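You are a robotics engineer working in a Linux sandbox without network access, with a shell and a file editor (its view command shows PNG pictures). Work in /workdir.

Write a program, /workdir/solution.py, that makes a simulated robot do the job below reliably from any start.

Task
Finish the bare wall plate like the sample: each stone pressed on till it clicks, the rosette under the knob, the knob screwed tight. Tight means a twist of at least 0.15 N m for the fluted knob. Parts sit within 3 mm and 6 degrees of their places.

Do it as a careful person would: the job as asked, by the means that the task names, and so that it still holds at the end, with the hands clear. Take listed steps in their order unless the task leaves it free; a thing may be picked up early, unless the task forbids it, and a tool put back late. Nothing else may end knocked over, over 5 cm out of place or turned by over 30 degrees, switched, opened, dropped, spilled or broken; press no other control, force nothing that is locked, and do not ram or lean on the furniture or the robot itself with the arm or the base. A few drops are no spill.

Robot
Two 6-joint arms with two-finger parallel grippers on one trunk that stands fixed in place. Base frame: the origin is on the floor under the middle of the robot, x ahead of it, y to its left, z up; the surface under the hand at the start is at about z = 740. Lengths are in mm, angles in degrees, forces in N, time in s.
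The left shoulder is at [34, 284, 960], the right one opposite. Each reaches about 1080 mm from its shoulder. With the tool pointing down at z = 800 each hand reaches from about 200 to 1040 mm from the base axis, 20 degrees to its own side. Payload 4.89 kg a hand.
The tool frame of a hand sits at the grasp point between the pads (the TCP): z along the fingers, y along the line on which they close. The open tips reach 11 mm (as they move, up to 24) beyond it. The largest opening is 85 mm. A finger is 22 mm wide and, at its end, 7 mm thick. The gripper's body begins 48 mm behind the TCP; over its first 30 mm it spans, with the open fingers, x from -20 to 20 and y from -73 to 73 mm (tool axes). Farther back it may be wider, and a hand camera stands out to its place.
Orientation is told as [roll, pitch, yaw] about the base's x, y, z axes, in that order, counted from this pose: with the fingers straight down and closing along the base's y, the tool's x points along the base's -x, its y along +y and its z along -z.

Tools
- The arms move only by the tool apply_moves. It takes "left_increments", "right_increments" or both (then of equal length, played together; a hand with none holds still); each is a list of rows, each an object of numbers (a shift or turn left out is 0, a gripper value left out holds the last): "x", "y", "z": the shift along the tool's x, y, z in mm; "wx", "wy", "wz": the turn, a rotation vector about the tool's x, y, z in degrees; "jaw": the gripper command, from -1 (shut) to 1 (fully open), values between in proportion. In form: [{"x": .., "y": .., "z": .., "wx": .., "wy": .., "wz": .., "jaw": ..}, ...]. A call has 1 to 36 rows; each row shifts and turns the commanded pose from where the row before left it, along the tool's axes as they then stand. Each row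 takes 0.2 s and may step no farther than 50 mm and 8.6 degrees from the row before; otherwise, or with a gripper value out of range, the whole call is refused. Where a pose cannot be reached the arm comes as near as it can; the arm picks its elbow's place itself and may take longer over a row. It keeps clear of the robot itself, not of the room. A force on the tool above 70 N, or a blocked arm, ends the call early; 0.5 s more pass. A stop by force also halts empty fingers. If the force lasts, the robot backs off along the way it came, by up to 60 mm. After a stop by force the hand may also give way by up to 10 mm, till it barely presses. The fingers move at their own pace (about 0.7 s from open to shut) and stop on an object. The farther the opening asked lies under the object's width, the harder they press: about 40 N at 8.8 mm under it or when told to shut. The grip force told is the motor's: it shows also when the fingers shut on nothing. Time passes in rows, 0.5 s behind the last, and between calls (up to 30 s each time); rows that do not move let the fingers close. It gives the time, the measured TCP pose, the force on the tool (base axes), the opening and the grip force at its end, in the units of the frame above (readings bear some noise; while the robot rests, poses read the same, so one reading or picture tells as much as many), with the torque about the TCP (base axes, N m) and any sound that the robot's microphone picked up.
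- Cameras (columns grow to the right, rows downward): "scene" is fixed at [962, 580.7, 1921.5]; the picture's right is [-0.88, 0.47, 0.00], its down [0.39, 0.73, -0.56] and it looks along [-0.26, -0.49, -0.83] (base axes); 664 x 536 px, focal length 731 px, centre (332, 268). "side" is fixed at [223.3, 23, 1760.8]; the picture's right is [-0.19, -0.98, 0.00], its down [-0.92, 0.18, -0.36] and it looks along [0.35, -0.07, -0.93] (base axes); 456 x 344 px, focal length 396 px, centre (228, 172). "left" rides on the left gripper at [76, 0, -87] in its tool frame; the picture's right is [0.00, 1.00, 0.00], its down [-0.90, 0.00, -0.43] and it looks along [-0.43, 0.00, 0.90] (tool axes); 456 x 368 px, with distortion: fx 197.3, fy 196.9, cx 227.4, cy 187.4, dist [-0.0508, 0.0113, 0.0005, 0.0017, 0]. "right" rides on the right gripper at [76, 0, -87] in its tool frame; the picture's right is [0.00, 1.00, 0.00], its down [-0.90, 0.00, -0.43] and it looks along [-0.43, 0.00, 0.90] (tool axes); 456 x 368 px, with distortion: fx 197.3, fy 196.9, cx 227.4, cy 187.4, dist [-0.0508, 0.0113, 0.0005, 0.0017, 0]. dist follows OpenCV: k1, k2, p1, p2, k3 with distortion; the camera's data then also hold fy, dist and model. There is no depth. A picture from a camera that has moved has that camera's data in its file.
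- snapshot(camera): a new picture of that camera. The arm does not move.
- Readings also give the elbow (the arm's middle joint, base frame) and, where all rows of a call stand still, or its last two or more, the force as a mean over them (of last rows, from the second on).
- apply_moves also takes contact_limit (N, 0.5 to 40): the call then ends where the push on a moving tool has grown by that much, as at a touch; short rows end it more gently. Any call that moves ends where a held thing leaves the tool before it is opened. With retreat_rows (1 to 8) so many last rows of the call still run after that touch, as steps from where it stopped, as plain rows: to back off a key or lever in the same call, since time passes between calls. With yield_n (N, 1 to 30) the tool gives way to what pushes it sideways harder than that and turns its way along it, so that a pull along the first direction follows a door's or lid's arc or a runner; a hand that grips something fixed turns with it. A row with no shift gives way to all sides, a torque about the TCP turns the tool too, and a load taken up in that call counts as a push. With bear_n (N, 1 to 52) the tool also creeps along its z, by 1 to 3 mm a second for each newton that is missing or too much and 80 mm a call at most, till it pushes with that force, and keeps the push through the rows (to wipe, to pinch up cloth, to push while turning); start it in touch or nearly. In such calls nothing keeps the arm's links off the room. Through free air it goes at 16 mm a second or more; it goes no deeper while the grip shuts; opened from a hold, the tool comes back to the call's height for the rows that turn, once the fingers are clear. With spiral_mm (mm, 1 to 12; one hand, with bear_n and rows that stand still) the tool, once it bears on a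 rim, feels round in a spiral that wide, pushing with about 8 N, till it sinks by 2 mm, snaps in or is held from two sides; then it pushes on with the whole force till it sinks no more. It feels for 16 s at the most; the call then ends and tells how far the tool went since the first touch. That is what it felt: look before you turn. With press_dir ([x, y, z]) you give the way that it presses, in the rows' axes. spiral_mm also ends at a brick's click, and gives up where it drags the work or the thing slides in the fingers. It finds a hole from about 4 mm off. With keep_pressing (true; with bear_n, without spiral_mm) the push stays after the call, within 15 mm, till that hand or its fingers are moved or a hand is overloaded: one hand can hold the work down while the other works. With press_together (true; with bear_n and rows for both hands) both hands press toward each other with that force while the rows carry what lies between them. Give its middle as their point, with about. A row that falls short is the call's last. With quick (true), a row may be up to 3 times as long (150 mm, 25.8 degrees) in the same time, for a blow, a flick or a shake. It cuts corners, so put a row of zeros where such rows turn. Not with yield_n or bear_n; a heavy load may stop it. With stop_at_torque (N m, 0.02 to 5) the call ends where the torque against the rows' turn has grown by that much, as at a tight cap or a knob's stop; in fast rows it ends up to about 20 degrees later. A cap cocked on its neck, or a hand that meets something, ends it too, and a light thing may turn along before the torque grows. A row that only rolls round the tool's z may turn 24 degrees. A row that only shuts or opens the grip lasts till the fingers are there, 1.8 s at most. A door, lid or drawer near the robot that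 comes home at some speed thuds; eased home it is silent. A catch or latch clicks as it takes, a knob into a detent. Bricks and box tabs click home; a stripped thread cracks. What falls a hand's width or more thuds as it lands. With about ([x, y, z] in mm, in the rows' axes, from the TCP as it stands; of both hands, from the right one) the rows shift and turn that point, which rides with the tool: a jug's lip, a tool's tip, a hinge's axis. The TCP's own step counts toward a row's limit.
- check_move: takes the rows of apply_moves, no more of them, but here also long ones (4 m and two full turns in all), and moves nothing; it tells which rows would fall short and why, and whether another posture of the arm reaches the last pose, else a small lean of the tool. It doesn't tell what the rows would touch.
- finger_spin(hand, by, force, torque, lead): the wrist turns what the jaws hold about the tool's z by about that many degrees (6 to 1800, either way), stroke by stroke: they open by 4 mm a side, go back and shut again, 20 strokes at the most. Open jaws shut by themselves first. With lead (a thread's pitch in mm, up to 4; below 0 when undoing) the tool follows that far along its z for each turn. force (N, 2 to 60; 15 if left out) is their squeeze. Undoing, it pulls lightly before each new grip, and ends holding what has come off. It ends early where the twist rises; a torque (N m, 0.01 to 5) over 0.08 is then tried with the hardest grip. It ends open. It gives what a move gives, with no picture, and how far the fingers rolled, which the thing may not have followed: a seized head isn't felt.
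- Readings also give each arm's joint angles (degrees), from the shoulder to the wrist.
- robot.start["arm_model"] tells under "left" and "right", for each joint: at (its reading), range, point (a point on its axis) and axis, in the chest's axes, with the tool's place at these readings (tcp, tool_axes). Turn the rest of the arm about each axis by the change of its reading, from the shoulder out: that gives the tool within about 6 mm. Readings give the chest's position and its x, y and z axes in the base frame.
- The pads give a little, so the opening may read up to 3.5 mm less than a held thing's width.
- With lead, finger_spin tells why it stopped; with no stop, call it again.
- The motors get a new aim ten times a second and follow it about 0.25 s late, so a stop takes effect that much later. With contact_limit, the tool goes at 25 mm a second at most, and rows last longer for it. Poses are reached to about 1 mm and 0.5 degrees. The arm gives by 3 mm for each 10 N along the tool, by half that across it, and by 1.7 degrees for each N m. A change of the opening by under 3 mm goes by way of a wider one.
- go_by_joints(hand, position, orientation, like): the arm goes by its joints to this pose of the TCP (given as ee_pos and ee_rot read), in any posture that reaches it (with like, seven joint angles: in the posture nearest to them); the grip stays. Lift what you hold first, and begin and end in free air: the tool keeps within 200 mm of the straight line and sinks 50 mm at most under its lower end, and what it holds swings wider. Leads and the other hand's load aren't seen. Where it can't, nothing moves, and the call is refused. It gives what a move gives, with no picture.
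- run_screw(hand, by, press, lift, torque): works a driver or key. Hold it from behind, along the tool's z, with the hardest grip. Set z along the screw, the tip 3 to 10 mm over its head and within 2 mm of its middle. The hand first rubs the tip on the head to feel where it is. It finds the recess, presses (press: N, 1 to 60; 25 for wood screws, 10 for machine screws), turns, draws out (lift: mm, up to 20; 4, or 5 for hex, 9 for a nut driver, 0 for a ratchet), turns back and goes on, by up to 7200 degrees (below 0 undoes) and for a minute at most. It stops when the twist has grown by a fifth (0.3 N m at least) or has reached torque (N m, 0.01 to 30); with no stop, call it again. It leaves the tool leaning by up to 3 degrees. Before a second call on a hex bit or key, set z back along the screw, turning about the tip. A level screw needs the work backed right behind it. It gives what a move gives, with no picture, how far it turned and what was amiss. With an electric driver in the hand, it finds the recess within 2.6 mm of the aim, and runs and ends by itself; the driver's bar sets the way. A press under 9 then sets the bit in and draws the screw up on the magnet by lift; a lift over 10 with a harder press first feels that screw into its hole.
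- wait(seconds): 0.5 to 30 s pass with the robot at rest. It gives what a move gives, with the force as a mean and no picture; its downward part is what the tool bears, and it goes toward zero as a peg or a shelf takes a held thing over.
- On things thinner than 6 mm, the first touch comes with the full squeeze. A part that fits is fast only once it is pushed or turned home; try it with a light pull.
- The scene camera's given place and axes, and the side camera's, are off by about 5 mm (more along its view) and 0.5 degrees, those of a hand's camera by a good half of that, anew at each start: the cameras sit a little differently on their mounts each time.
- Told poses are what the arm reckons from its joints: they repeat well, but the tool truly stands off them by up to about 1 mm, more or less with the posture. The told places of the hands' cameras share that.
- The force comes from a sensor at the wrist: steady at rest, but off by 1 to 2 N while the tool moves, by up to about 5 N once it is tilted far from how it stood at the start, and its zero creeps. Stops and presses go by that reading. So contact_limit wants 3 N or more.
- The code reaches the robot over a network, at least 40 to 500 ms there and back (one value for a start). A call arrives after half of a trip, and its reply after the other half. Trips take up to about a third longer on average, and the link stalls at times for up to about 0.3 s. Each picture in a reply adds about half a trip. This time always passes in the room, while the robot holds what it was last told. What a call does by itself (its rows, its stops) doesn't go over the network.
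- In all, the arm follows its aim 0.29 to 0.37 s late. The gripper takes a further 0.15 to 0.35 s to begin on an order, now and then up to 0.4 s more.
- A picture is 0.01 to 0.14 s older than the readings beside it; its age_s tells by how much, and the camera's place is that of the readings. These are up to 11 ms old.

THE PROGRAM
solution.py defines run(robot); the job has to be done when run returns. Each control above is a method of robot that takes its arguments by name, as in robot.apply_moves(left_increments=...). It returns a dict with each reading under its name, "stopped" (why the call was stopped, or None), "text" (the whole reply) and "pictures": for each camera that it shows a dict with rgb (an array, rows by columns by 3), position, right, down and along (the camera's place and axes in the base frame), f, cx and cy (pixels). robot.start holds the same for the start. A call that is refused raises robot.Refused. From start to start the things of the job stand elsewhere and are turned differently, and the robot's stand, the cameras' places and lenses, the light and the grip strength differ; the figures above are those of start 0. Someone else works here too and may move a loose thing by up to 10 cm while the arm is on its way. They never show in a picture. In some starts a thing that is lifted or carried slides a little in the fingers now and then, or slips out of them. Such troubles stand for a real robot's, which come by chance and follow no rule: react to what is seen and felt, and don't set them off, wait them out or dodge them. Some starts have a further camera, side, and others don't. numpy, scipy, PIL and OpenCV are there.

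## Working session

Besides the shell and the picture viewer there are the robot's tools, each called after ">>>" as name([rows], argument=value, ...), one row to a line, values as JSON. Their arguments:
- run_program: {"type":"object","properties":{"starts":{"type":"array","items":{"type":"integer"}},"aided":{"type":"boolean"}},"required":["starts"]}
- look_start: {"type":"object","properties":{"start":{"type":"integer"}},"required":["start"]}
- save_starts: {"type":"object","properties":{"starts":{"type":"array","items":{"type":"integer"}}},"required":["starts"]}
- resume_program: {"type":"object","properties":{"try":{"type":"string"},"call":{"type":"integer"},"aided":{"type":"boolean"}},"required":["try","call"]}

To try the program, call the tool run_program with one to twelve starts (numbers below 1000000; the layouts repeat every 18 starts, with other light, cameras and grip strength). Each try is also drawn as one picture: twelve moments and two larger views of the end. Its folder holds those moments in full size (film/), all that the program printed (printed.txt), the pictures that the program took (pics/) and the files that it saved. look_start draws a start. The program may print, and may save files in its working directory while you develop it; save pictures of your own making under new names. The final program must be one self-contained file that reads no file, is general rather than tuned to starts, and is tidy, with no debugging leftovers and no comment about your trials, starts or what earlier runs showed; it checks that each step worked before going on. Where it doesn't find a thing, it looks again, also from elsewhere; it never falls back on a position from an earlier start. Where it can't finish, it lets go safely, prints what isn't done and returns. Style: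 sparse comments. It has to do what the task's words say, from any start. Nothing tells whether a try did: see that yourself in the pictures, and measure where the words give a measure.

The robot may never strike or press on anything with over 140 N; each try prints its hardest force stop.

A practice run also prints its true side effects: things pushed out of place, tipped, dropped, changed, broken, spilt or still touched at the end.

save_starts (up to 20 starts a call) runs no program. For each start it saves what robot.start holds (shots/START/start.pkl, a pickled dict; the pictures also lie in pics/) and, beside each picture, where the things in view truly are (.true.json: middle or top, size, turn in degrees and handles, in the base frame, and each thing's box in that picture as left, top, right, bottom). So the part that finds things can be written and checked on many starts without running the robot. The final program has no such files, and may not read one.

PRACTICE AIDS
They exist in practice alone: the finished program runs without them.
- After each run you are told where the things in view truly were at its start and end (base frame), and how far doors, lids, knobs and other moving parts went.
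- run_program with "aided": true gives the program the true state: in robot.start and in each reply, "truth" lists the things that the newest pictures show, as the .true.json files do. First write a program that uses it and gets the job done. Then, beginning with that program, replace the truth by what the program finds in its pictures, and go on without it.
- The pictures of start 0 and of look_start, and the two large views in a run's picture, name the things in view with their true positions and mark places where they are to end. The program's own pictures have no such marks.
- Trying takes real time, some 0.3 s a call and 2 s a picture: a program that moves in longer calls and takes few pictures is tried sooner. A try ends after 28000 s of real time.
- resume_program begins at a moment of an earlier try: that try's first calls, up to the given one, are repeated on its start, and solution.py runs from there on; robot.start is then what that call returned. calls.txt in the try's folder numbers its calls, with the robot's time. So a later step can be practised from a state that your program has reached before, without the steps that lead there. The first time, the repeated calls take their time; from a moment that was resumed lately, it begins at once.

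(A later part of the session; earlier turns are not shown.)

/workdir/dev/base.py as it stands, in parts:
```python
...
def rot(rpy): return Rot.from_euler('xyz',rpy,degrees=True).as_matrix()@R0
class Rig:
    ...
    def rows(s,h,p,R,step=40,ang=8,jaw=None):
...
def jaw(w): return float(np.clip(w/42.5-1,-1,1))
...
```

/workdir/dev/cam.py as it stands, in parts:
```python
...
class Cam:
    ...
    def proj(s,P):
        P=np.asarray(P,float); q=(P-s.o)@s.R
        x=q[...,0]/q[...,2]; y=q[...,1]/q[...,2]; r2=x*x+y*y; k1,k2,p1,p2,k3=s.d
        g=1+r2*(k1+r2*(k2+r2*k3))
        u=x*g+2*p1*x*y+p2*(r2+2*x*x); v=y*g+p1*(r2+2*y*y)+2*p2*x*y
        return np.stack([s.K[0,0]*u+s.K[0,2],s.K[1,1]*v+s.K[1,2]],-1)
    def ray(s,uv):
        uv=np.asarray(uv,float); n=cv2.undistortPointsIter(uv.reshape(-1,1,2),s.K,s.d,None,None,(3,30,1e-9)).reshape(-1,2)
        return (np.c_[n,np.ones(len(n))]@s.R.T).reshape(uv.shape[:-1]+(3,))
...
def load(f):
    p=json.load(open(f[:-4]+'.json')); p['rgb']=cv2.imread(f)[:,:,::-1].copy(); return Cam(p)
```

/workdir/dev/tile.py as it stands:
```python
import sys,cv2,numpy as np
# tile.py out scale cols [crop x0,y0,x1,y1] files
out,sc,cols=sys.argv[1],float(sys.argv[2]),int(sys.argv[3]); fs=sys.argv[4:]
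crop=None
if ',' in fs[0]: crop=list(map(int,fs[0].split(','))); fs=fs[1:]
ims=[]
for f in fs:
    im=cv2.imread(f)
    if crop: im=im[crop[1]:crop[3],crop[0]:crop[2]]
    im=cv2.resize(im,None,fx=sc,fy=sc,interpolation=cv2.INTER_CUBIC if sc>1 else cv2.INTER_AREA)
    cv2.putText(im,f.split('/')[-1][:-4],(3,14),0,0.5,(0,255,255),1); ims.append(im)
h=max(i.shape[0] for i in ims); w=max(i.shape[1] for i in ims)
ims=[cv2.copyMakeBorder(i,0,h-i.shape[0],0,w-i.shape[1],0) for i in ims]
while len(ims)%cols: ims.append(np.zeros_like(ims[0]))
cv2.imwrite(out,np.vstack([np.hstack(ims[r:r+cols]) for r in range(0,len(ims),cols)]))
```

>>> resume_program(try="007_start0", call=94, aided=true)

```text
start 0: the program ran to its end; ended at 355 s after 24 calls; force stops 0; side effects: none; picture: runs/008_start0/film.png
truly, at the start (base frame, mm): bare wall plate middle [647.0, -45.0, 753.0], turned -90.0 degrees; enamel rosette middle [559.0, 148.0, 745.0], turned -144.0 degrees; fluted knob middle [629.0, -346.0, 755.0], turned 160.0 degrees; green stone middle [701.0, 284.0, 749.0], turned 126.0 degrees; green stone middle [777.0, -254.0, 749.0], turned 159.0 degrees; green stone middle [737.0, 112.0, 749.0], turned 179.0 degrees; green stone middle [541.0, -259.0, 749.0], turned 90.0 degrees; red stone middle [760.0, 154.0, 749.0], turned 175.0 degrees; blue stone middle [889.0, 202.0, 749.0], turned -112.0 degrees; red stone middle [442.0, -253.0, 749.0], turned 46.0 degrees; blue stone middle [811.0, -95.0, 749.0], turned -100.0 degrees; red stone middle [518.0, 231.0, 749.0], turned 147.0 degrees; blue stone middle [453.0, 21.0, 749.0], turned 67.0 degrees; red stone middle [638.0, -259.0, 749.0], turned -170.0 degrees; blue stone middle [745.0, -382.0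, 749.0], turned -118.0 degrees
truly, at the end (base frame, mm): bare wall plate middle [638.0, -40.0, 753.0], turned -91.0 degrees; enamel rosette middle [637.0, -39.0, 752.0], turned -150.0 degrees; fluted knob middle [638.0, -40.0, 772.0], turned 131.0 degrees; green stone middle [593.0, -39.0, 756.0], turned 126.0 degrees; green stone middle [777.0, -254.0, 749.0], turned 159.0 degrees; green stone middle [638.0, 5.0, 756.0], turned 178.0 degrees; green stone middle [541.0, -259.0, 749.0], turned 90.0 degrees; red stone middle [760.0, 154.0, 749.0], turned 175.0 degrees; blue stone middle [889.0, 202.0, 749.0], turned -112.0 degrees; red stone middle [442.0, -253.0, 749.0], turned 46.0 degrees; blue stone middle [811.0, -95.0, 749.0], turned -100.0 degrees; red stone middle [555.0, -38.0, 757.0], turned 139.0 degrees; blue stone middle [453.0, 21.0, 749.0], turned 67.0 degrees; red stone middle [638.0, -259.0, 749.0], turned -170.0 degrees; blue stone middle [745.0, -382.0, 749.0], turned -118.0 degrees
3.1 [637.2, -40.3, 790.2] [0.9, -0.3, -19.8] [-0.3, 0.1, 0.4] [0.0, -0.04, 0.0] 35.5 [22.0, 40.3, 0.0, 90.0, 131.0, 89.5, 41.8]
   >> ['fingers rolled: 8.0', 'strokes: 2', 'stopped: the twist at the wrist rose to the torque asked for'] {'fingers rolled': 8.0, 'strokes': 2}
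('fluted knob', [638.0, -40.0, 772.0], 133.0, 0) ('enamel rosette', [637.0, -39.0, 752.0], -150.0, 0) ('bare wall plate', [638.0, -40.0, 753.0], -91.0, 0)
snap right 0 None 1.1
right t 327.7 [637.2, -40.3, 790.2] [0.9, -0.3, -19.8] F [-0.9, 0.0, 0.1] T [0.1, -0.15, 0.02] w 23.8 39.8 stop None [] 1.54
right t 329.6 [637.1, -40.3, 790.2] [0.7, -0.3, -21.3] F [-0.4, 0.2, 0.5] T [-0.07, -0.06, 0.32] w 23.8 40.0 stop None [] 2.27
   >> [] {}
right t 331.4 [637.0, -40.3, 790.2] [0.9, -0.5, -23.1] F [0.2, -0.3, 0.0] T [0.02, 0.0, 0.32] w 23.8 39.5 stop None [] 2.3
   >> [] {}
right t 333.2 [637.0, -40.3, 790.2] [0.8, -0.5, -25.2] F [0.7, 0.2, 0.1] T [-0.08, 0.02, 0.33] w 24.2 40.0 stop None [] 2.27
   >> [] {}
right t 335.0 [637.0, -40.3, 790.1] [0.8, -0.2, -27.2] F [-0.4, -0.1, 0.0] T [-0.06, -0.05, 0.28] w 24.2 39.8 stop None [] 2.08
   >> [] {}
right t 336.8 [636.9, -40.3, 789.9] [0.9, -0.3, -29.2] F [-0.3, -0.1, 0.7] T [-0.17, 0.08, 0.27] w 24.2 39.9 stop None [] 2.14
   >> [] {}
right t 338.7 [636.9, -40.2, 789.8] [0.7, -0.4, -31.2] F [0.5, -0.5, -0.1] T [-0.01, 0.06, 0.3] w 24.2 39.6 stop None [] 2.11
   >> [] {}
right t 340.6 [636.8, -40.2, 789.7] [0.8, 0.0, -33.3] F [0.5, 0.2, 0.4] T [-0.11, -0.02, 0.23] w 24.2 39.4 stop None [] 2.21
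   >> [] {}
right t 342.4 [636.8, -40.2, 789.7] [0.8, 0.0, -35.4] F [0.8, 0.9, 0.3] T [-0.24, 0.12, 0.18] w 24.2 39.5 stop None [] 1.97
   >> [] {}
('fluted knob', [638.0, -40.0, 772.0], 131.0, 0) ('enamel rosette', [637.0, -39.0, 752.0], -150.0, 0) ('bare wall plate', [638.0, -40.0, 753.0], -91.0, 0)
right t 346.3 [636.8, -40.2, 791.2] [0.9, 0.0, -35.7] F [0.0, 0.1, 0.0] T [-0.01, 0.0, 0.0] w 42.5 0.0 stop None [] 1.88
goal [636.8 -40.2 841.2] (0, 0, 0)
right t 348.5 [636.8, -40.3, 840.1] [0.3, 0.0, -0.2] F [-0.2, -0.2, -0.1] T [0.04, -0.02, -0.02] w 42.5 0.0 stop None [] 1.1
snap right 1 None 1.08
goal [790 -45 900] (0, -35, 0)
right t 351.4 [789.7, -44.6, 901.4] [-0.2, -34.8, 0.3] F [-0.6, 2.0, -0.5] T [-0.26, -0.09, -0.18] w 42.5 0.1 stop None [] 1.35
snap right 2 None 1.27
goal [880 -45 930] (0, -40, 0)
right t 353.9 [880.0, -45.4, 928.8] [-0.1, -40.2, 0.1] F [-0.1, 2.3, -0.9] T [-0.26, -0.07, -0.23] w 42.5 0.0 stop None [] 1.13
snap right 3 None 1.01
```

```bash
cd /workdir; ls runs/008_start0/pics/ | grep png; P=runs/008_start0/pics; python3 dev/tile.py dev/b.png 2.0 2 $(ls $P/*right.png | sort| tail -3) runs/003_start0/pics/030_left.png
```

```text
120_right.png
123_scene.png
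124_scene.png
125_scene.png
126_right.png
137_scene.png
138_scene.png
139_scene.png
142_right.png
144_right.png
146_right.png
```

View /workdir/dev/b.png

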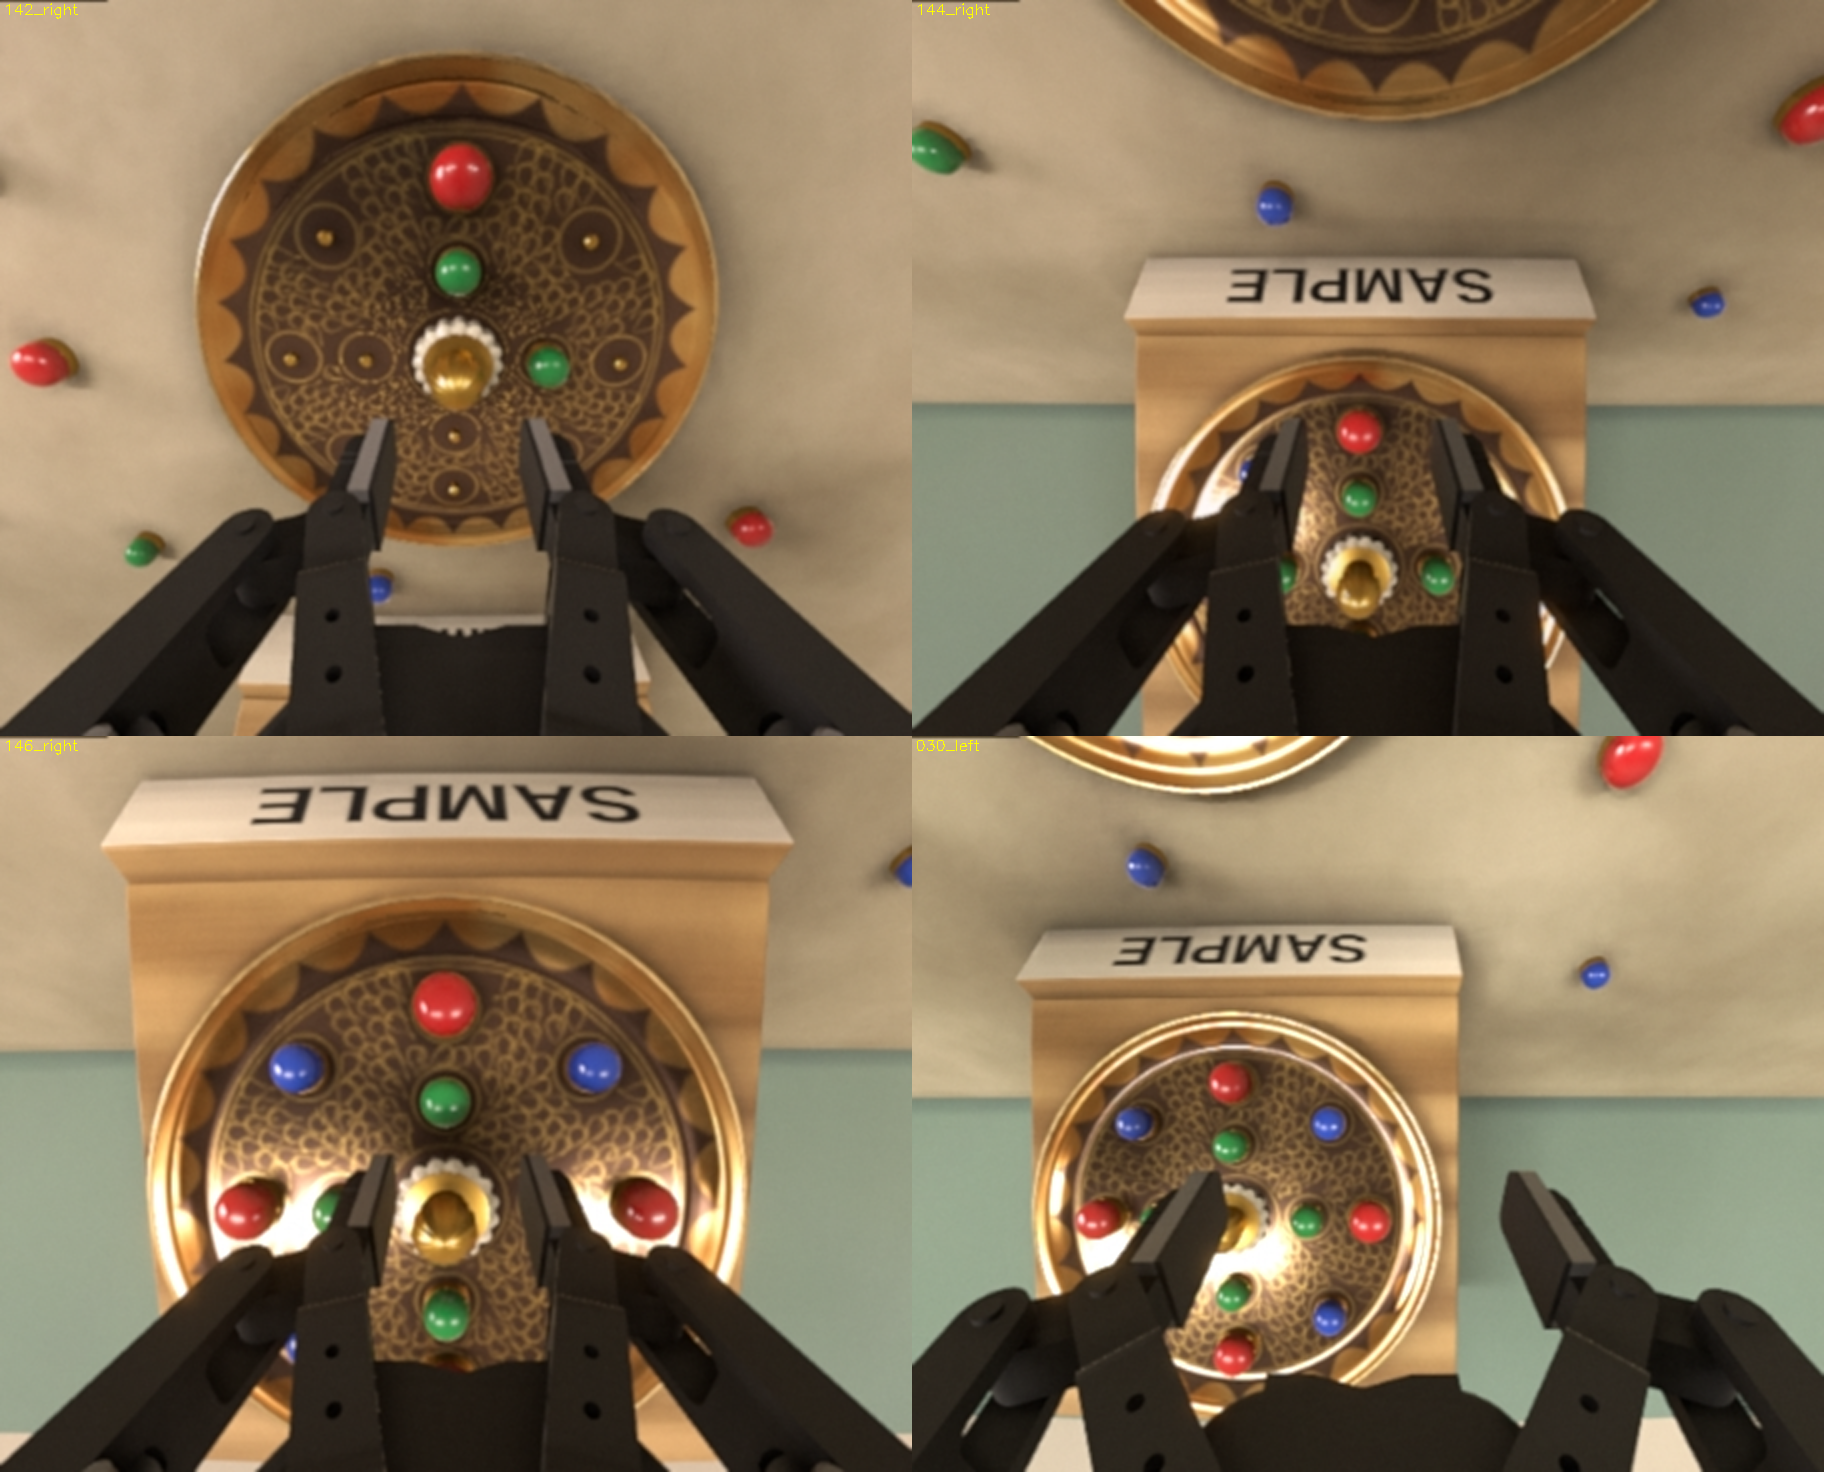

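```bash
cd /workdir; cat > dev/t4.py <<'E'
import sys; sys.path.insert(0,'dev')
from cam import *
A=load('runs/008_start0/pics/144_right.png'); B=load('runs/008_start0/pics/146_right.png'); C=load('runs/003_start0/pics/030_left.png')
S=load('shots/0/pics/000_scene.png'); D=load('shots/0/pics/000_side.png')
def tri(obs):
    M=np.zeros((3,3)); b=np.zeros(3)
    for c,uv in obs:
        r=c.ray(np.array(uv,float)); r/=np.linalg.norm(r); Pm=np.eye(3)-np.outer(r,r); M+=Pm; b+=Pm@c.o
    return np.linalg.solve(M,b).round(1)
a=lambda x,y:(A,((x-912)/2,y/2)); b=lambda x,y:(B,(x/2,(y-736)/2)); c=lambda x,y:(C,((x-912)/2,(y-736)/2))
print('label bottom R',tri([a(1147,258),b(142,780),c(1047,930)]),'L',tri([a(1577,260),b(755,778),c(1453,927)]))
print('label top R',tri([a(1125,319),b(101,847),c(1017,980)]),'L',tri([a(1595,321),b(794,842),c(1463,976)]))
print('board bottom',tri([a(1138,335),b(125,884),c(1032,998)]),tri([a(1587,337),b(771,877),c(1458,993)]))
print('red low',tri([a(1359,432),b(444,1004),c(1230,1083)]),'green low',tri([a(1359,498),b(445,1102),c(1231,1146)]))
print('green hi',tri([b(446,1315),c(1232,1293)]),'red R',tri([b(243,1212),c(1098,1220)]),'red L',tri([b(650,1210),c(1370,1222)]))
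print('blue',tri([b(296,1068),c(1133,1124)]),tri([b(595,1068),c(1329,1124)]))
print('knob',tri([a(1360,592),b(445,1235)]))
im=np.hstack([cv2.resize(B.rgb[190:285,175:270],None,fx=7,fy=7,interpolation=cv2.INTER_CUBIC),cv2.resize(A.rgb[240:335,177:272],None,fx=7,fy=7,interpolation=cv2.INTER_CUBIC)])
cv2.imwrite('dev/a.png',im[...,::-1])
E
python3 dev/t4.py
```

```text
label bottom R [ 855.2 -186.1  742.9] L [857.6  89.2 740.8]
label top R [ 854.8 -184.7  791.9] L [858.3  89.  788. ]
board bottom [ 868.3 -183.8  794.1] [870.5  88.4 790.7]
red low [880.6 -49.2 850.7] green low [898.5 -48.9 882.5]
green hi [939.3 -49.  958.5] red R [ 905.9 -120.8  924.3] red L [922.6  32.  920.4]
blue [871.9 -94.9 883.2] [893.9   7.8 871.2]
knob [932.5 -48.3 927.2]
```

View /workdir/dev/a.png

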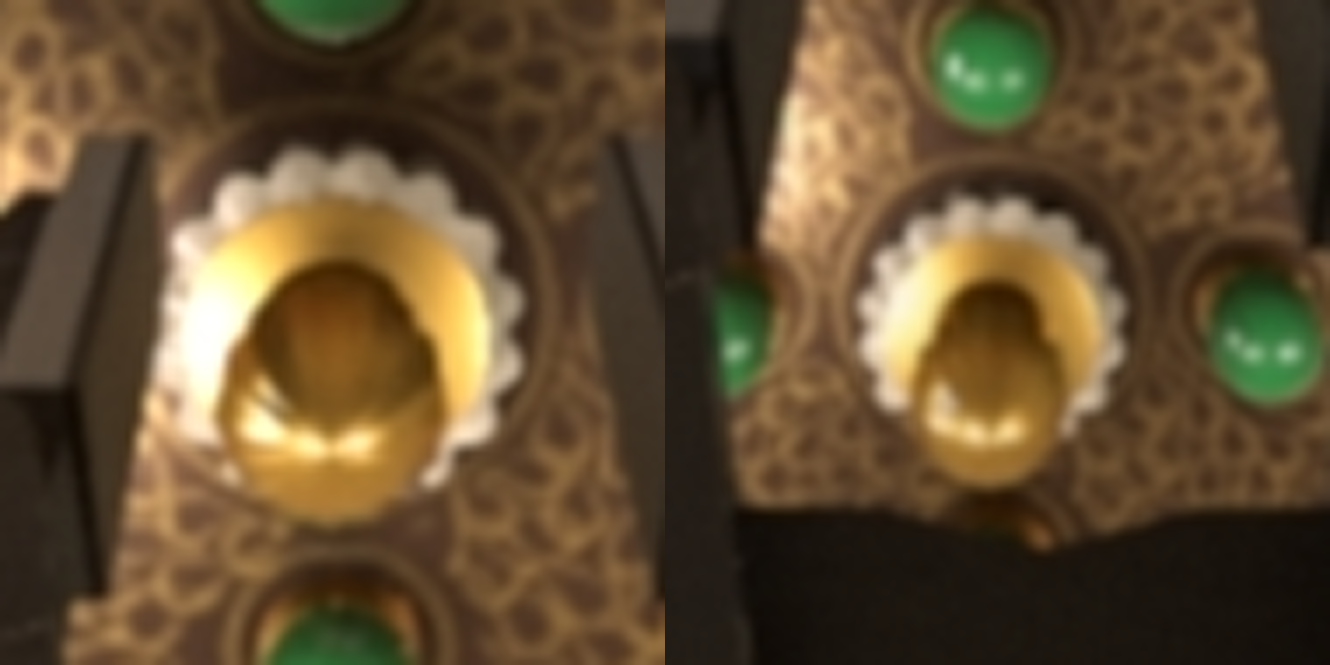

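```bash
cd /workdir; cat dev/base.py > solution.py; cat >> solution.py <<'E'
def run(robot):
    g=Rig(robot); T={}
    for t in robot.start['truth']: T[(t['name'],tuple(t['centre']))]=t
    T=list(T.values()); c=np.array([t for t in T if 'plate' in t['name']][0]['centre'][:2])
    data=[]
    def go(h,p,rpy=(0,0,0),**k): g.last=robot.apply_moves(**{h+'_increments':g.rows(h,p,rot(rpy),step=48,ang=8.5,**k)})
    def snap(cam,tag):
        L=robot.snapshot(camera=cam); data.append(dict(tag=tag,cam=cam,pic=L['pictures'][cam],truth=L['truth'],read={k:v for k,v in g.last.items() if k.startswith(('left','right'))}))
    go('left',[430,520,960]); go('right',[430,-520,960]); snap('scene','scene')
    for h,s in (('left',1),('right',-1)):
        go(h,[520,s*230,960]); snap(h,'near')
        go(h,[680,s*230,960],(0,-25,0)); snap(h,'far')
        go(h,[c[0]+20,c[1],880]); snap(h,'plate')
        for yaw,pitch,z,d in ((0,0,825,20),(70,0,825,20),(-70,0,825,20),(0,-25,815,-10)):
            a=np.radians(yaw); go(h,[c[0]+d*np.cos(a),c[1]+d*np.sin(a),z],(0,pitch,yaw)); snap(h,'cal')
        go(h,[c[0]-30,c[1],930],(0,-40,0)); snap(h,'sample')
        go(h,[c[0]-30,c[1],850])
        seen=set()
        for t in sorted(T,key=lambda t:t['centre'][0]):
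            p=t['centre']
            if 'plate' in t['name'] or t['name'] in seen or s*p[1]<0 or p[0]>800: continue
            if 'stone' in t['name'] and len([n for n in seen if 'stone' in n])>=2: continue
            seen.add(t['name'])
            go(h,[p[0],p[1],815],jaw=jaw(60 if 'ros' in t['name'] else 42)); snap(h,t['name'])
            go(h,[p[0],p[1],800],(0,-30,0)); snap(h,t['name'])
            if 'ros' not in t['name']:
                go(h,[p[0]-25,p[1],800],(0,-42,0)); snap(h,t['name'])
            go(h,[p[0],p[1],830])
        go(h,[500,s*300,900],jaw=1); go(h,[430,s*520,960])
    pickle.dump(data,open('data.pkl','wb'))
E
```

```text
(no output)
```

>>> run_program(starts=[5,11,13,19,8,30], aided=true)

```text
start 5: the program ran to its end; ended at 93 s after 74 calls; force stops 0; side effects: none; picture: runs/009_start5/film.png
truly, at the start (base frame, mm): bare wall plate middle [695.0, 0.0, 753.0], turned -90.0 degrees; enamel rosette middle [695.0, 242.0, 745.0], turned 70.0 degrees; fluted knob middle [850.0, -64.0, 755.0], turned 173.0 degrees; green stone middle [721.0, 182.0, 749.0], turned -73.0 degrees; green stone middle [718.0, -287.0, 749.0], turned -112.0 degrees; green stone middle [799.0, 258.0, 749.0], turned 126.0 degrees; green stone middle [766.0, -253.0, 749.0], turned -46.0 degrees; red stone middle [624.0, 354.0, 749.0], turned 160.0 degrees; blue stone middle [797.0, 171.0, 749.0], turned -34.0 degrees; red stone middle [771.0, -205.0, 749.0], turned -59.0 degrees; blue stone middle [576.0, 238.0, 749.0], turned -31.0 degrees; red stone middle [854.0, 118.0, 749.0], turned -32.0 degrees; blue stone middle [632.0, -231.0, 749.0], turned -156.0 degrees; red stone middle [523.0, -56.0, 749.0], turned -17.0 degrees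; blue stone middle [875.0, -167.0, 749.0], turned -97.0 degrees
truly, at the end (base frame, mm): bare wall plate middle [695.0, 0.0, 753.0], turned -90.0 degrees; enamel rosette middle [695.0, 242.0, 745.0], turned 70.0 degrees; fluted knob middle [850.0, -64.0, 755.0], turned 173.0 degrees; green stone middle [721.0, 182.0, 749.0], turned -73.0 degrees; green stone middle [718.0, -287.0, 749.0], turned -112.0 degrees; green stone middle [799.0, 258.0, 749.0], turned 126.0 degrees; green stone middle [766.0, -253.0, 749.0], turned -46.0 degrees; red stone middle [624.0, 354.0, 749.0], turned 160.0 degrees; blue stone middle [797.0, 171.0, 749.0], turned -34.0 degrees; red stone middle [771.0, -205.0, 749.0], turned -59.0 degrees; blue stone middle [576.0, 238.0, 749.0], turned -31.0 degrees; red stone middle [854.0, 118.0, 749.0], turned -32.0 degrees; blue stone middle [632.0, -231.0, 749.0], turned -156.0 degrees; red stone middle [523.0, -56.0, 749.0], turned -17.0 degrees; blue stone middle [875.0, -167.0, 749.0], turned -97.0 degrees

start 11: the program ran to its end; ended at 91 s after 69 calls; force stops 0; side effects: none; picture: runs/009_start11/film.png
truly, at the start (base frame, mm): bare wall plate middle [679.0, 122.0, 753.0], turned -99.0 degrees; enamel rosette middle [868.0, 19.0, 745.0], turned -112.0 degrees; fluted knob middle [803.0, -64.0, 755.0], turned 64.0 degrees; green stone middle [884.0, 306.0, 749.0], turned 180.0 degrees; green stone middle [798.0, -190.0, 749.0], turned 15.0 degrees; green stone middle [461.0, 217.0, 749.0], turned 28.0 degrees; green stone middle [864.0, -111.0, 749.0], turned 15.0 degrees; red stone middle [938.0, 324.0, 749.0], turned 58.0 degrees; blue stone middle [779.0, 359.0, 749.0], turned 121.0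 degrees; red stone middle [649.0, -149.0, 749.0], turned 58.0 degrees; blue stone middle [753.0, 309.0, 749.0], turned 67.0 degrees; red stone middle [915.0, 156.0, 749.0], turned 39.0 degrees; blue stone middle [717.0, -185.0, 749.0], turned -97.0 degrees; red stone middle [640.0, -72.0, 749.0], turned 49.0 degrees; blue stone middle [857.0, -57.0, 749.0], turned 86.0 degrees
truly, at the end (base frame, mm): bare wall plate middle [679.0, 122.0, 753.0], turned -99.0 degrees; enamel rosette middle [868.0, 19.0, 745.0], turned -112.0 degrees; fluted knob middle [803.0, -64.0, 755.0], turned 64.0 degrees; green stone middle [884.0, 306.0, 749.0], turned 180.0 degrees; green stone middle [798.0, -190.0, 749.0], turned 15.0 degrees; green stone middle [461.0, 217.0, 749.0], turned 28.0 degrees; green stone middle [864.0, -111.0, 749.0], turned 15.0 degrees; red stone middle [938.0, 324.0, 749.0], turned 58.0 degrees; blue stone middle [779.0, 359.0, 749.0], turned 121.0 degrees; red stone middle [649.0, -149.0, 749.0], turned 58.0 degrees; blue stone middle [753.0, 309.0, 749.0], turned 67.0 degrees; red stone middle [915.0, 156.0, 749.0], turned 39.0 degrees; blue stone middle [717.0, -185.0, 749.0], turned -97.0 degrees; red stone middle [688.0, -111.0, 749.0], turned 44.0 degrees; blue stone middle [857.0, -57.0, 749.0], turned 86.0 degrees

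start 13: the program ran to its end; ended at 95 s after 76 calls; force stops 0; side effects: none; picture: runs/009_start13/film.png
truly, at the start (base frame, mm): bare wall plate middle [590.0, 42.0, 753.0], turned -167.0 degrees; enamel rosette middle [867.0, 346.0, 745.0], turned 70.0 degrees; fluted knob middle [786.0, 95.0, 755.0], turned 134.0 degrees; green stone middle [777.0, 151.0, 749.0], turned -118.0 degrees; green stone middle [704.0, -255.0, 749.0], turned 113.0 degrees; green stone middle [659.0, 283.0, 749.0], turned 120.0 degrees; green stone middle [776.0, -18.0, 749.0], turned -130.0 degrees; red stone middle [826.0, 237.0, 749.0], turned -65.0 degrees; blue stone middle [584.0, 328.0, 749.0], turned 84.0 degrees; red stone middle [667.0, -180.0, 749.0], turned 119.0 degrees; blue stone middle [670.0, 363.0, 749.0], turned 58.0 degrees; red stone middle [541.0, 347.0, 749.0], turned -70.0 degrees; blue stone middle [766.0, -161.0, 749.0], turned 131.0 degrees; red stone middle [651.0, -292.0, 749.0], turned 131.0 degrees; blue stone middle [790.0, 29.0, 749.0], turned 138.0 degrees
truly, at the end (base frame, mm): bare wall plate middle [590.0, 42.0, 753.0], turned -167.0 degrees; enamel rosette middle [867.0, 346.0, 745.0], turned 70.0 degrees; fluted knob middle [786.0, 95.0, 755.0], turned 134.0 degrees; green stone middle [777.0, 151.0, 749.0], turned -118.0 degrees; green stone middle [704.0, -255.0, 749.0], turned 113.0 degrees; green stone middle [659.0, 283.0, 749.0], turned 120.0 degrees; green stone middle [776.0, -18.0, 749.0], turned -130.0 degrees; red stone middle [826.0, 237.0, 749.0], turned -65.0 degrees; blue stone middle [584.0, 328.0, 749.0], turned 84.0 degrees; red stone middle [667.0, -180.0, 749.0], turned 119.0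 degrees; blue stone middle [670.0, 363.0, 749.0], turned 58.0 degrees; red stone middle [541.0, 347.0, 749.0], turned -70.0 degrees; blue stone middle [766.0, -161.0, 749.0], turned 131.0 degrees; red stone middle [651.0, -292.0, 749.0], turned 131.0 degrees; blue stone middle [790.0, 29.0, 749.0], turned 138.0 degrees

start 19: the program ran to its end; ended at 86 s after 74 calls; force stops 0; side effects: none; picture: runs/009_start19/film.png
truly, at the start (base frame, mm): bare wall plate middle [795.0, 0.0, 753.0], turned -90.0 degrees; enamel rosette middle [581.0, 57.0, 745.0], turned 116.0 degrees; fluted knob middle [632.0, -59.0, 755.0], turned -22.0 degrees; green stone middle [619.0, 176.0, 749.0], turned 92.0 degrees; green stone middle [963.0, -55.0, 749.0], turned -178.0 degrees; green stone middle [719.0, 259.0, 749.0], turned 63.0 degrees; green stone middle [636.0, -346.0, 749.0], turned 119.0 degrees; red stone middle [848.0, 371.0, 749.0], turned -23.0 degrees; blue stone middle [970.0, 249.0, 749.0], turned -38.0 degrees; red stone middle [958.0, -201.0, 749.0], turned 116.0 degrees; blue stone middle [817.0, 281.0, 749.0], turned -76.0 degrees; red stone middle [968.0, -8.0, 749.0], turned 48.0 degrees; blue stone middle [829.0, -204.0, 749.0], turned -46.0 degrees; red stone middle [747.0, -319.0, 749.0], turned 132.0 degrees; blue stone middle [952.0, -297.0, 749.0], turned 170.0 degrees
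truly, at the end (base frame, mm): bare wall plate middle [795.0, 0.0, 753.0], turned -90.0 degrees; enamel rosette middle [581.0, 57.0, 745.0], turned 116.0 degrees; fluted knob middle [632.0, -59.0, 755.0], turned -22.0 degrees; green stone middle [619.0, 176.0, 749.0], turned 92.0 degrees; green stone middle [963.0, -55.0, 749.0], turned -178.0 degrees; green stone middle [719.0, 259.0, 749.0], turned 63.0 degrees; green stone middle [636.0, -346.0, 749.0], turned 119.0 degrees; red stone middle [848.0, 371.0, 749.0], turned -23.0 degrees; blue stone middle [970.0, 249.0, 749.0], turned -38.0 degrees; red stone middle [958.0, -201.0, 749.0], turned 116.0 degrees; blue stone middle [817.0, 281.0, 749.0], turned -76.0 degrees; red stone middle [968.0, -8.0, 749.0], turned 48.0 degrees; blue stone middle [829.0, -204.0, 749.0], turned -46.0 degrees; red stone middle [747.0, -319.0, 749.0], turned 132.0 degrees; blue stone middle [952.0, -297.0, 749.0], turned 170.0 degrees

start 8: the program ran to its end; ended at 94 s after 69 calls; force stops 0; side effects: none; picture: runs/009_start8/film.png
truly, at the start (base frame, mm): bare wall plate middle [710.0, -60.0, 753.0], turned -161.0 degrees; enamel rosette middle [892.0, 147.0, 745.0], turned -106.0 degrees; fluted knob middle [941.0, -351.0, 755.0], turned 133.0 degrees; green stone middle [657.0, 250.0, 749.0], turned 60.0 degrees; green stone middle [745.0, -424.0, 749.0], turned -67.0 degrees; green stone middle [952.0, -79.0, 749.0], turned -144.0 degrees; green stone middle [852.0, -334.0, 749.0], turned 118.0 degrees; red stone middle [726.0, 152.0, 749.0], turned -10.0 degrees; blue stone middle [967.0, 121.0, 749.0], turned 68.0 degrees; red stone middle [804.0, -326.0, 749.0], turned -70.0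 degrees; blue stone middle [907.0, -52.0, 749.0], turned -111.0 degrees; red stone middle [956.0, 172.0, 749.0], turned 70.0 degrees; blue stone middle [520.0, -314.0, 749.0], turned -108.0 degrees; red stone middle [689.0, -248.0, 749.0], turned 86.0 degrees; blue stone middle [910.0, -299.0, 749.0], turned -165.0 degrees
truly, at the end (base frame, mm): bare wall plate middle [710.0, -60.0, 753.0], turned -161.0 degrees; enamel rosette middle [892.0, 147.0, 745.0], turned -106.0 degrees; fluted knob middle [941.0, -351.0, 755.0], turned 133.0 degrees; green stone middle [657.0, 250.0, 749.0], turned 60.0 degrees; green stone middle [745.0, -424.0, 749.0], turned -67.0 degrees; green stone middle [952.0, -79.0, 749.0], turned -144.0 degrees; green stone middle [852.0, -334.0, 749.0], turned 118.0 degrees; red stone middle [726.0, 152.0, 749.0], turned -10.0 degrees; blue stone middle [967.0, 121.0, 749.0], turned 68.0 degrees; red stone middle [804.0, -326.0, 749.0], turned -70.0 degrees; blue stone middle [907.0, -52.0, 749.0], turned -111.0 degrees; red stone middle [956.0, 172.0, 749.0], turned 70.0 degrees; blue stone middle [520.0, -314.0, 749.0], turned -108.0 degrees; red stone middle [689.0, -248.0, 749.0], turned 86.0 degrees; blue stone middle [910.0, -299.0, 749.0], turned -165.0 degrees

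start 30: the program ran to its end; ended at 91 s after 74 calls; force stops 0; side effects: none; picture: runs/009_start30/film.png
truly, at the start (base frame, mm): bare wall plate middle [745.0, 100.0, 753.0], turned -90.0 degrees; enamel rosette middle [709.0, 312.0, 745.0], turned -37.0 degrees; fluted knob middle [829.0, -146.0, 755.0], turned 108.0 degrees; green stone middle [576.0, 98.0, 749.0], turned -130.0 degrees; green stone middle [905.0, 29.0, 749.0], turned 39.0 degrees; green stone middle [685.0, 474.0, 749.0], turned 129.0 degrees; green stone middle [516.0, -160.0, 749.0], turned -17.0 degrees; red stone middle [811.0, 451.0, 749.0], turned -78.0 degrees; blue stone middle [463.0, 335.0, 749.0], turned -109.0 degrees; red stone middle [602.0, -88.0, 749.0], turned 98.0 degrees; blue stone middle [859.0, 407.0, 749.0], turned 163.0 degrees; red stone middle [801.0, 321.0, 749.0], turned -44.0 degrees; blue stone middle [974.0, -89.0, 749.0], turned -36.0 degrees; red stone middle [908.0, 249.0, 749.0], turned -133.0 degrees; blue stone middle [929.0, -81.0, 749.0], turned 95.0 degrees
truly, at the end (base frame, mm): bare wall plate middle [745.0, 100.0, 753.0], turned -90.0 degrees; enamel rosette middle [754.0, 367.0, 745.0], turned -39.0 degrees; fluted knob middle [829.0, -146.0, 755.0], turned 108.0 degrees; green stone middle [576.0, 98.0, 749.0], turned -130.0 degrees; green stone middle [905.0, 29.0, 749.0], turned 39.0 degrees; green stone middle [685.0, 474.0, 749.0], turned 129.0 degrees; green stone middle [516.0, -160.0, 749.0], turned -17.0 degrees; red stone middle [811.0, 451.0, 749.0], turned -78.0 degrees; blue stone middle [463.0, 335.0, 749.0], turned -109.0 degrees; red stone middle [602.0, -88.0, 749.0], turned 98.0 degrees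; blue stone middle [859.0, 407.0, 749.0], turned 163.0 degrees; red stone middle [801.0, 321.0, 749.0], turned -44.0 degrees; blue stone middle [974.0, -89.0, 749.0], turned -36.0 degrees; red stone middle [908.0, 249.0, 749.0], turned -133.0 degrees; blue stone middle [929.0, -81.0, 749.0], turned 95.0 degrees
```

```bash
cd /workdir; ls runs
```

```text
002_start1
003_start0
005_start0
006_start0
007_start0
008_start0
009_start11
009_start13
009_start19
009_start30
009_start5
009_start8
```

```bash
cd /workdir; cat > dev/data.py <<'E'
import pickle,glob,json,numpy as np
def collected():
    for f in sorted(glob.glob('/workdir/runs/009_*/data.pkl')):
        yield int(f.split('start')[1].split('/')[0]), pickle.load(open(f,'rb'))
def shots(r=range(36)):
    for s in r:
        d=pickle.load(open(f'/workdir/shots/{s}/start.pkl','rb')); th={}
        for cam in d['pictures']:
            for t in json.load(open(f'/workdir/shots/{s}/pics/000_{cam}.true.json'))['things']: th[(t['name'],tuple(t['centre']))]=t
        yield s,d,list(th.values())
E
cat > dev/t5.py <<'E'
import sys; sys.path.insert(0,'dev')
from cam import *; from data import *
ims=[]
for s,D in collected():
    for d in D:
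        if s in(13,19) and d['tag'] in('fluted knob',) or s==19 and 'ros' in d['tag'] or s==5 and ('stone' in d['tag']) and d['cam']=='left':
            c=Cam(d['pic']); p=d['read'][d['cam']+'_ee_pos']
            ts=[t for t in d['truth'] if t['name']==d['tag']]
            t=min(ts,key=lambda t:np.hypot(t['centre'][0]-p[0],t['centre'][1]-p[1]))
            u,v=c.proj(t['centre']).astype(int)
            ims.append(cv2.resize(c.rgb[v-36:v+36,u-36:u+36],None,fx=3.5,fy=3.5,interpolation=cv2.INTER_CUBIC))
while len(ims)%7: ims.append(ims[0]*0)
cv2.imwrite('dev/a.png',np.vstack([np.hstack(ims[i:i+7]) for i in range(0,len(ims),7)])[...,::-1])
E
python3 dev/t5.py
```

```text
(no output)
```

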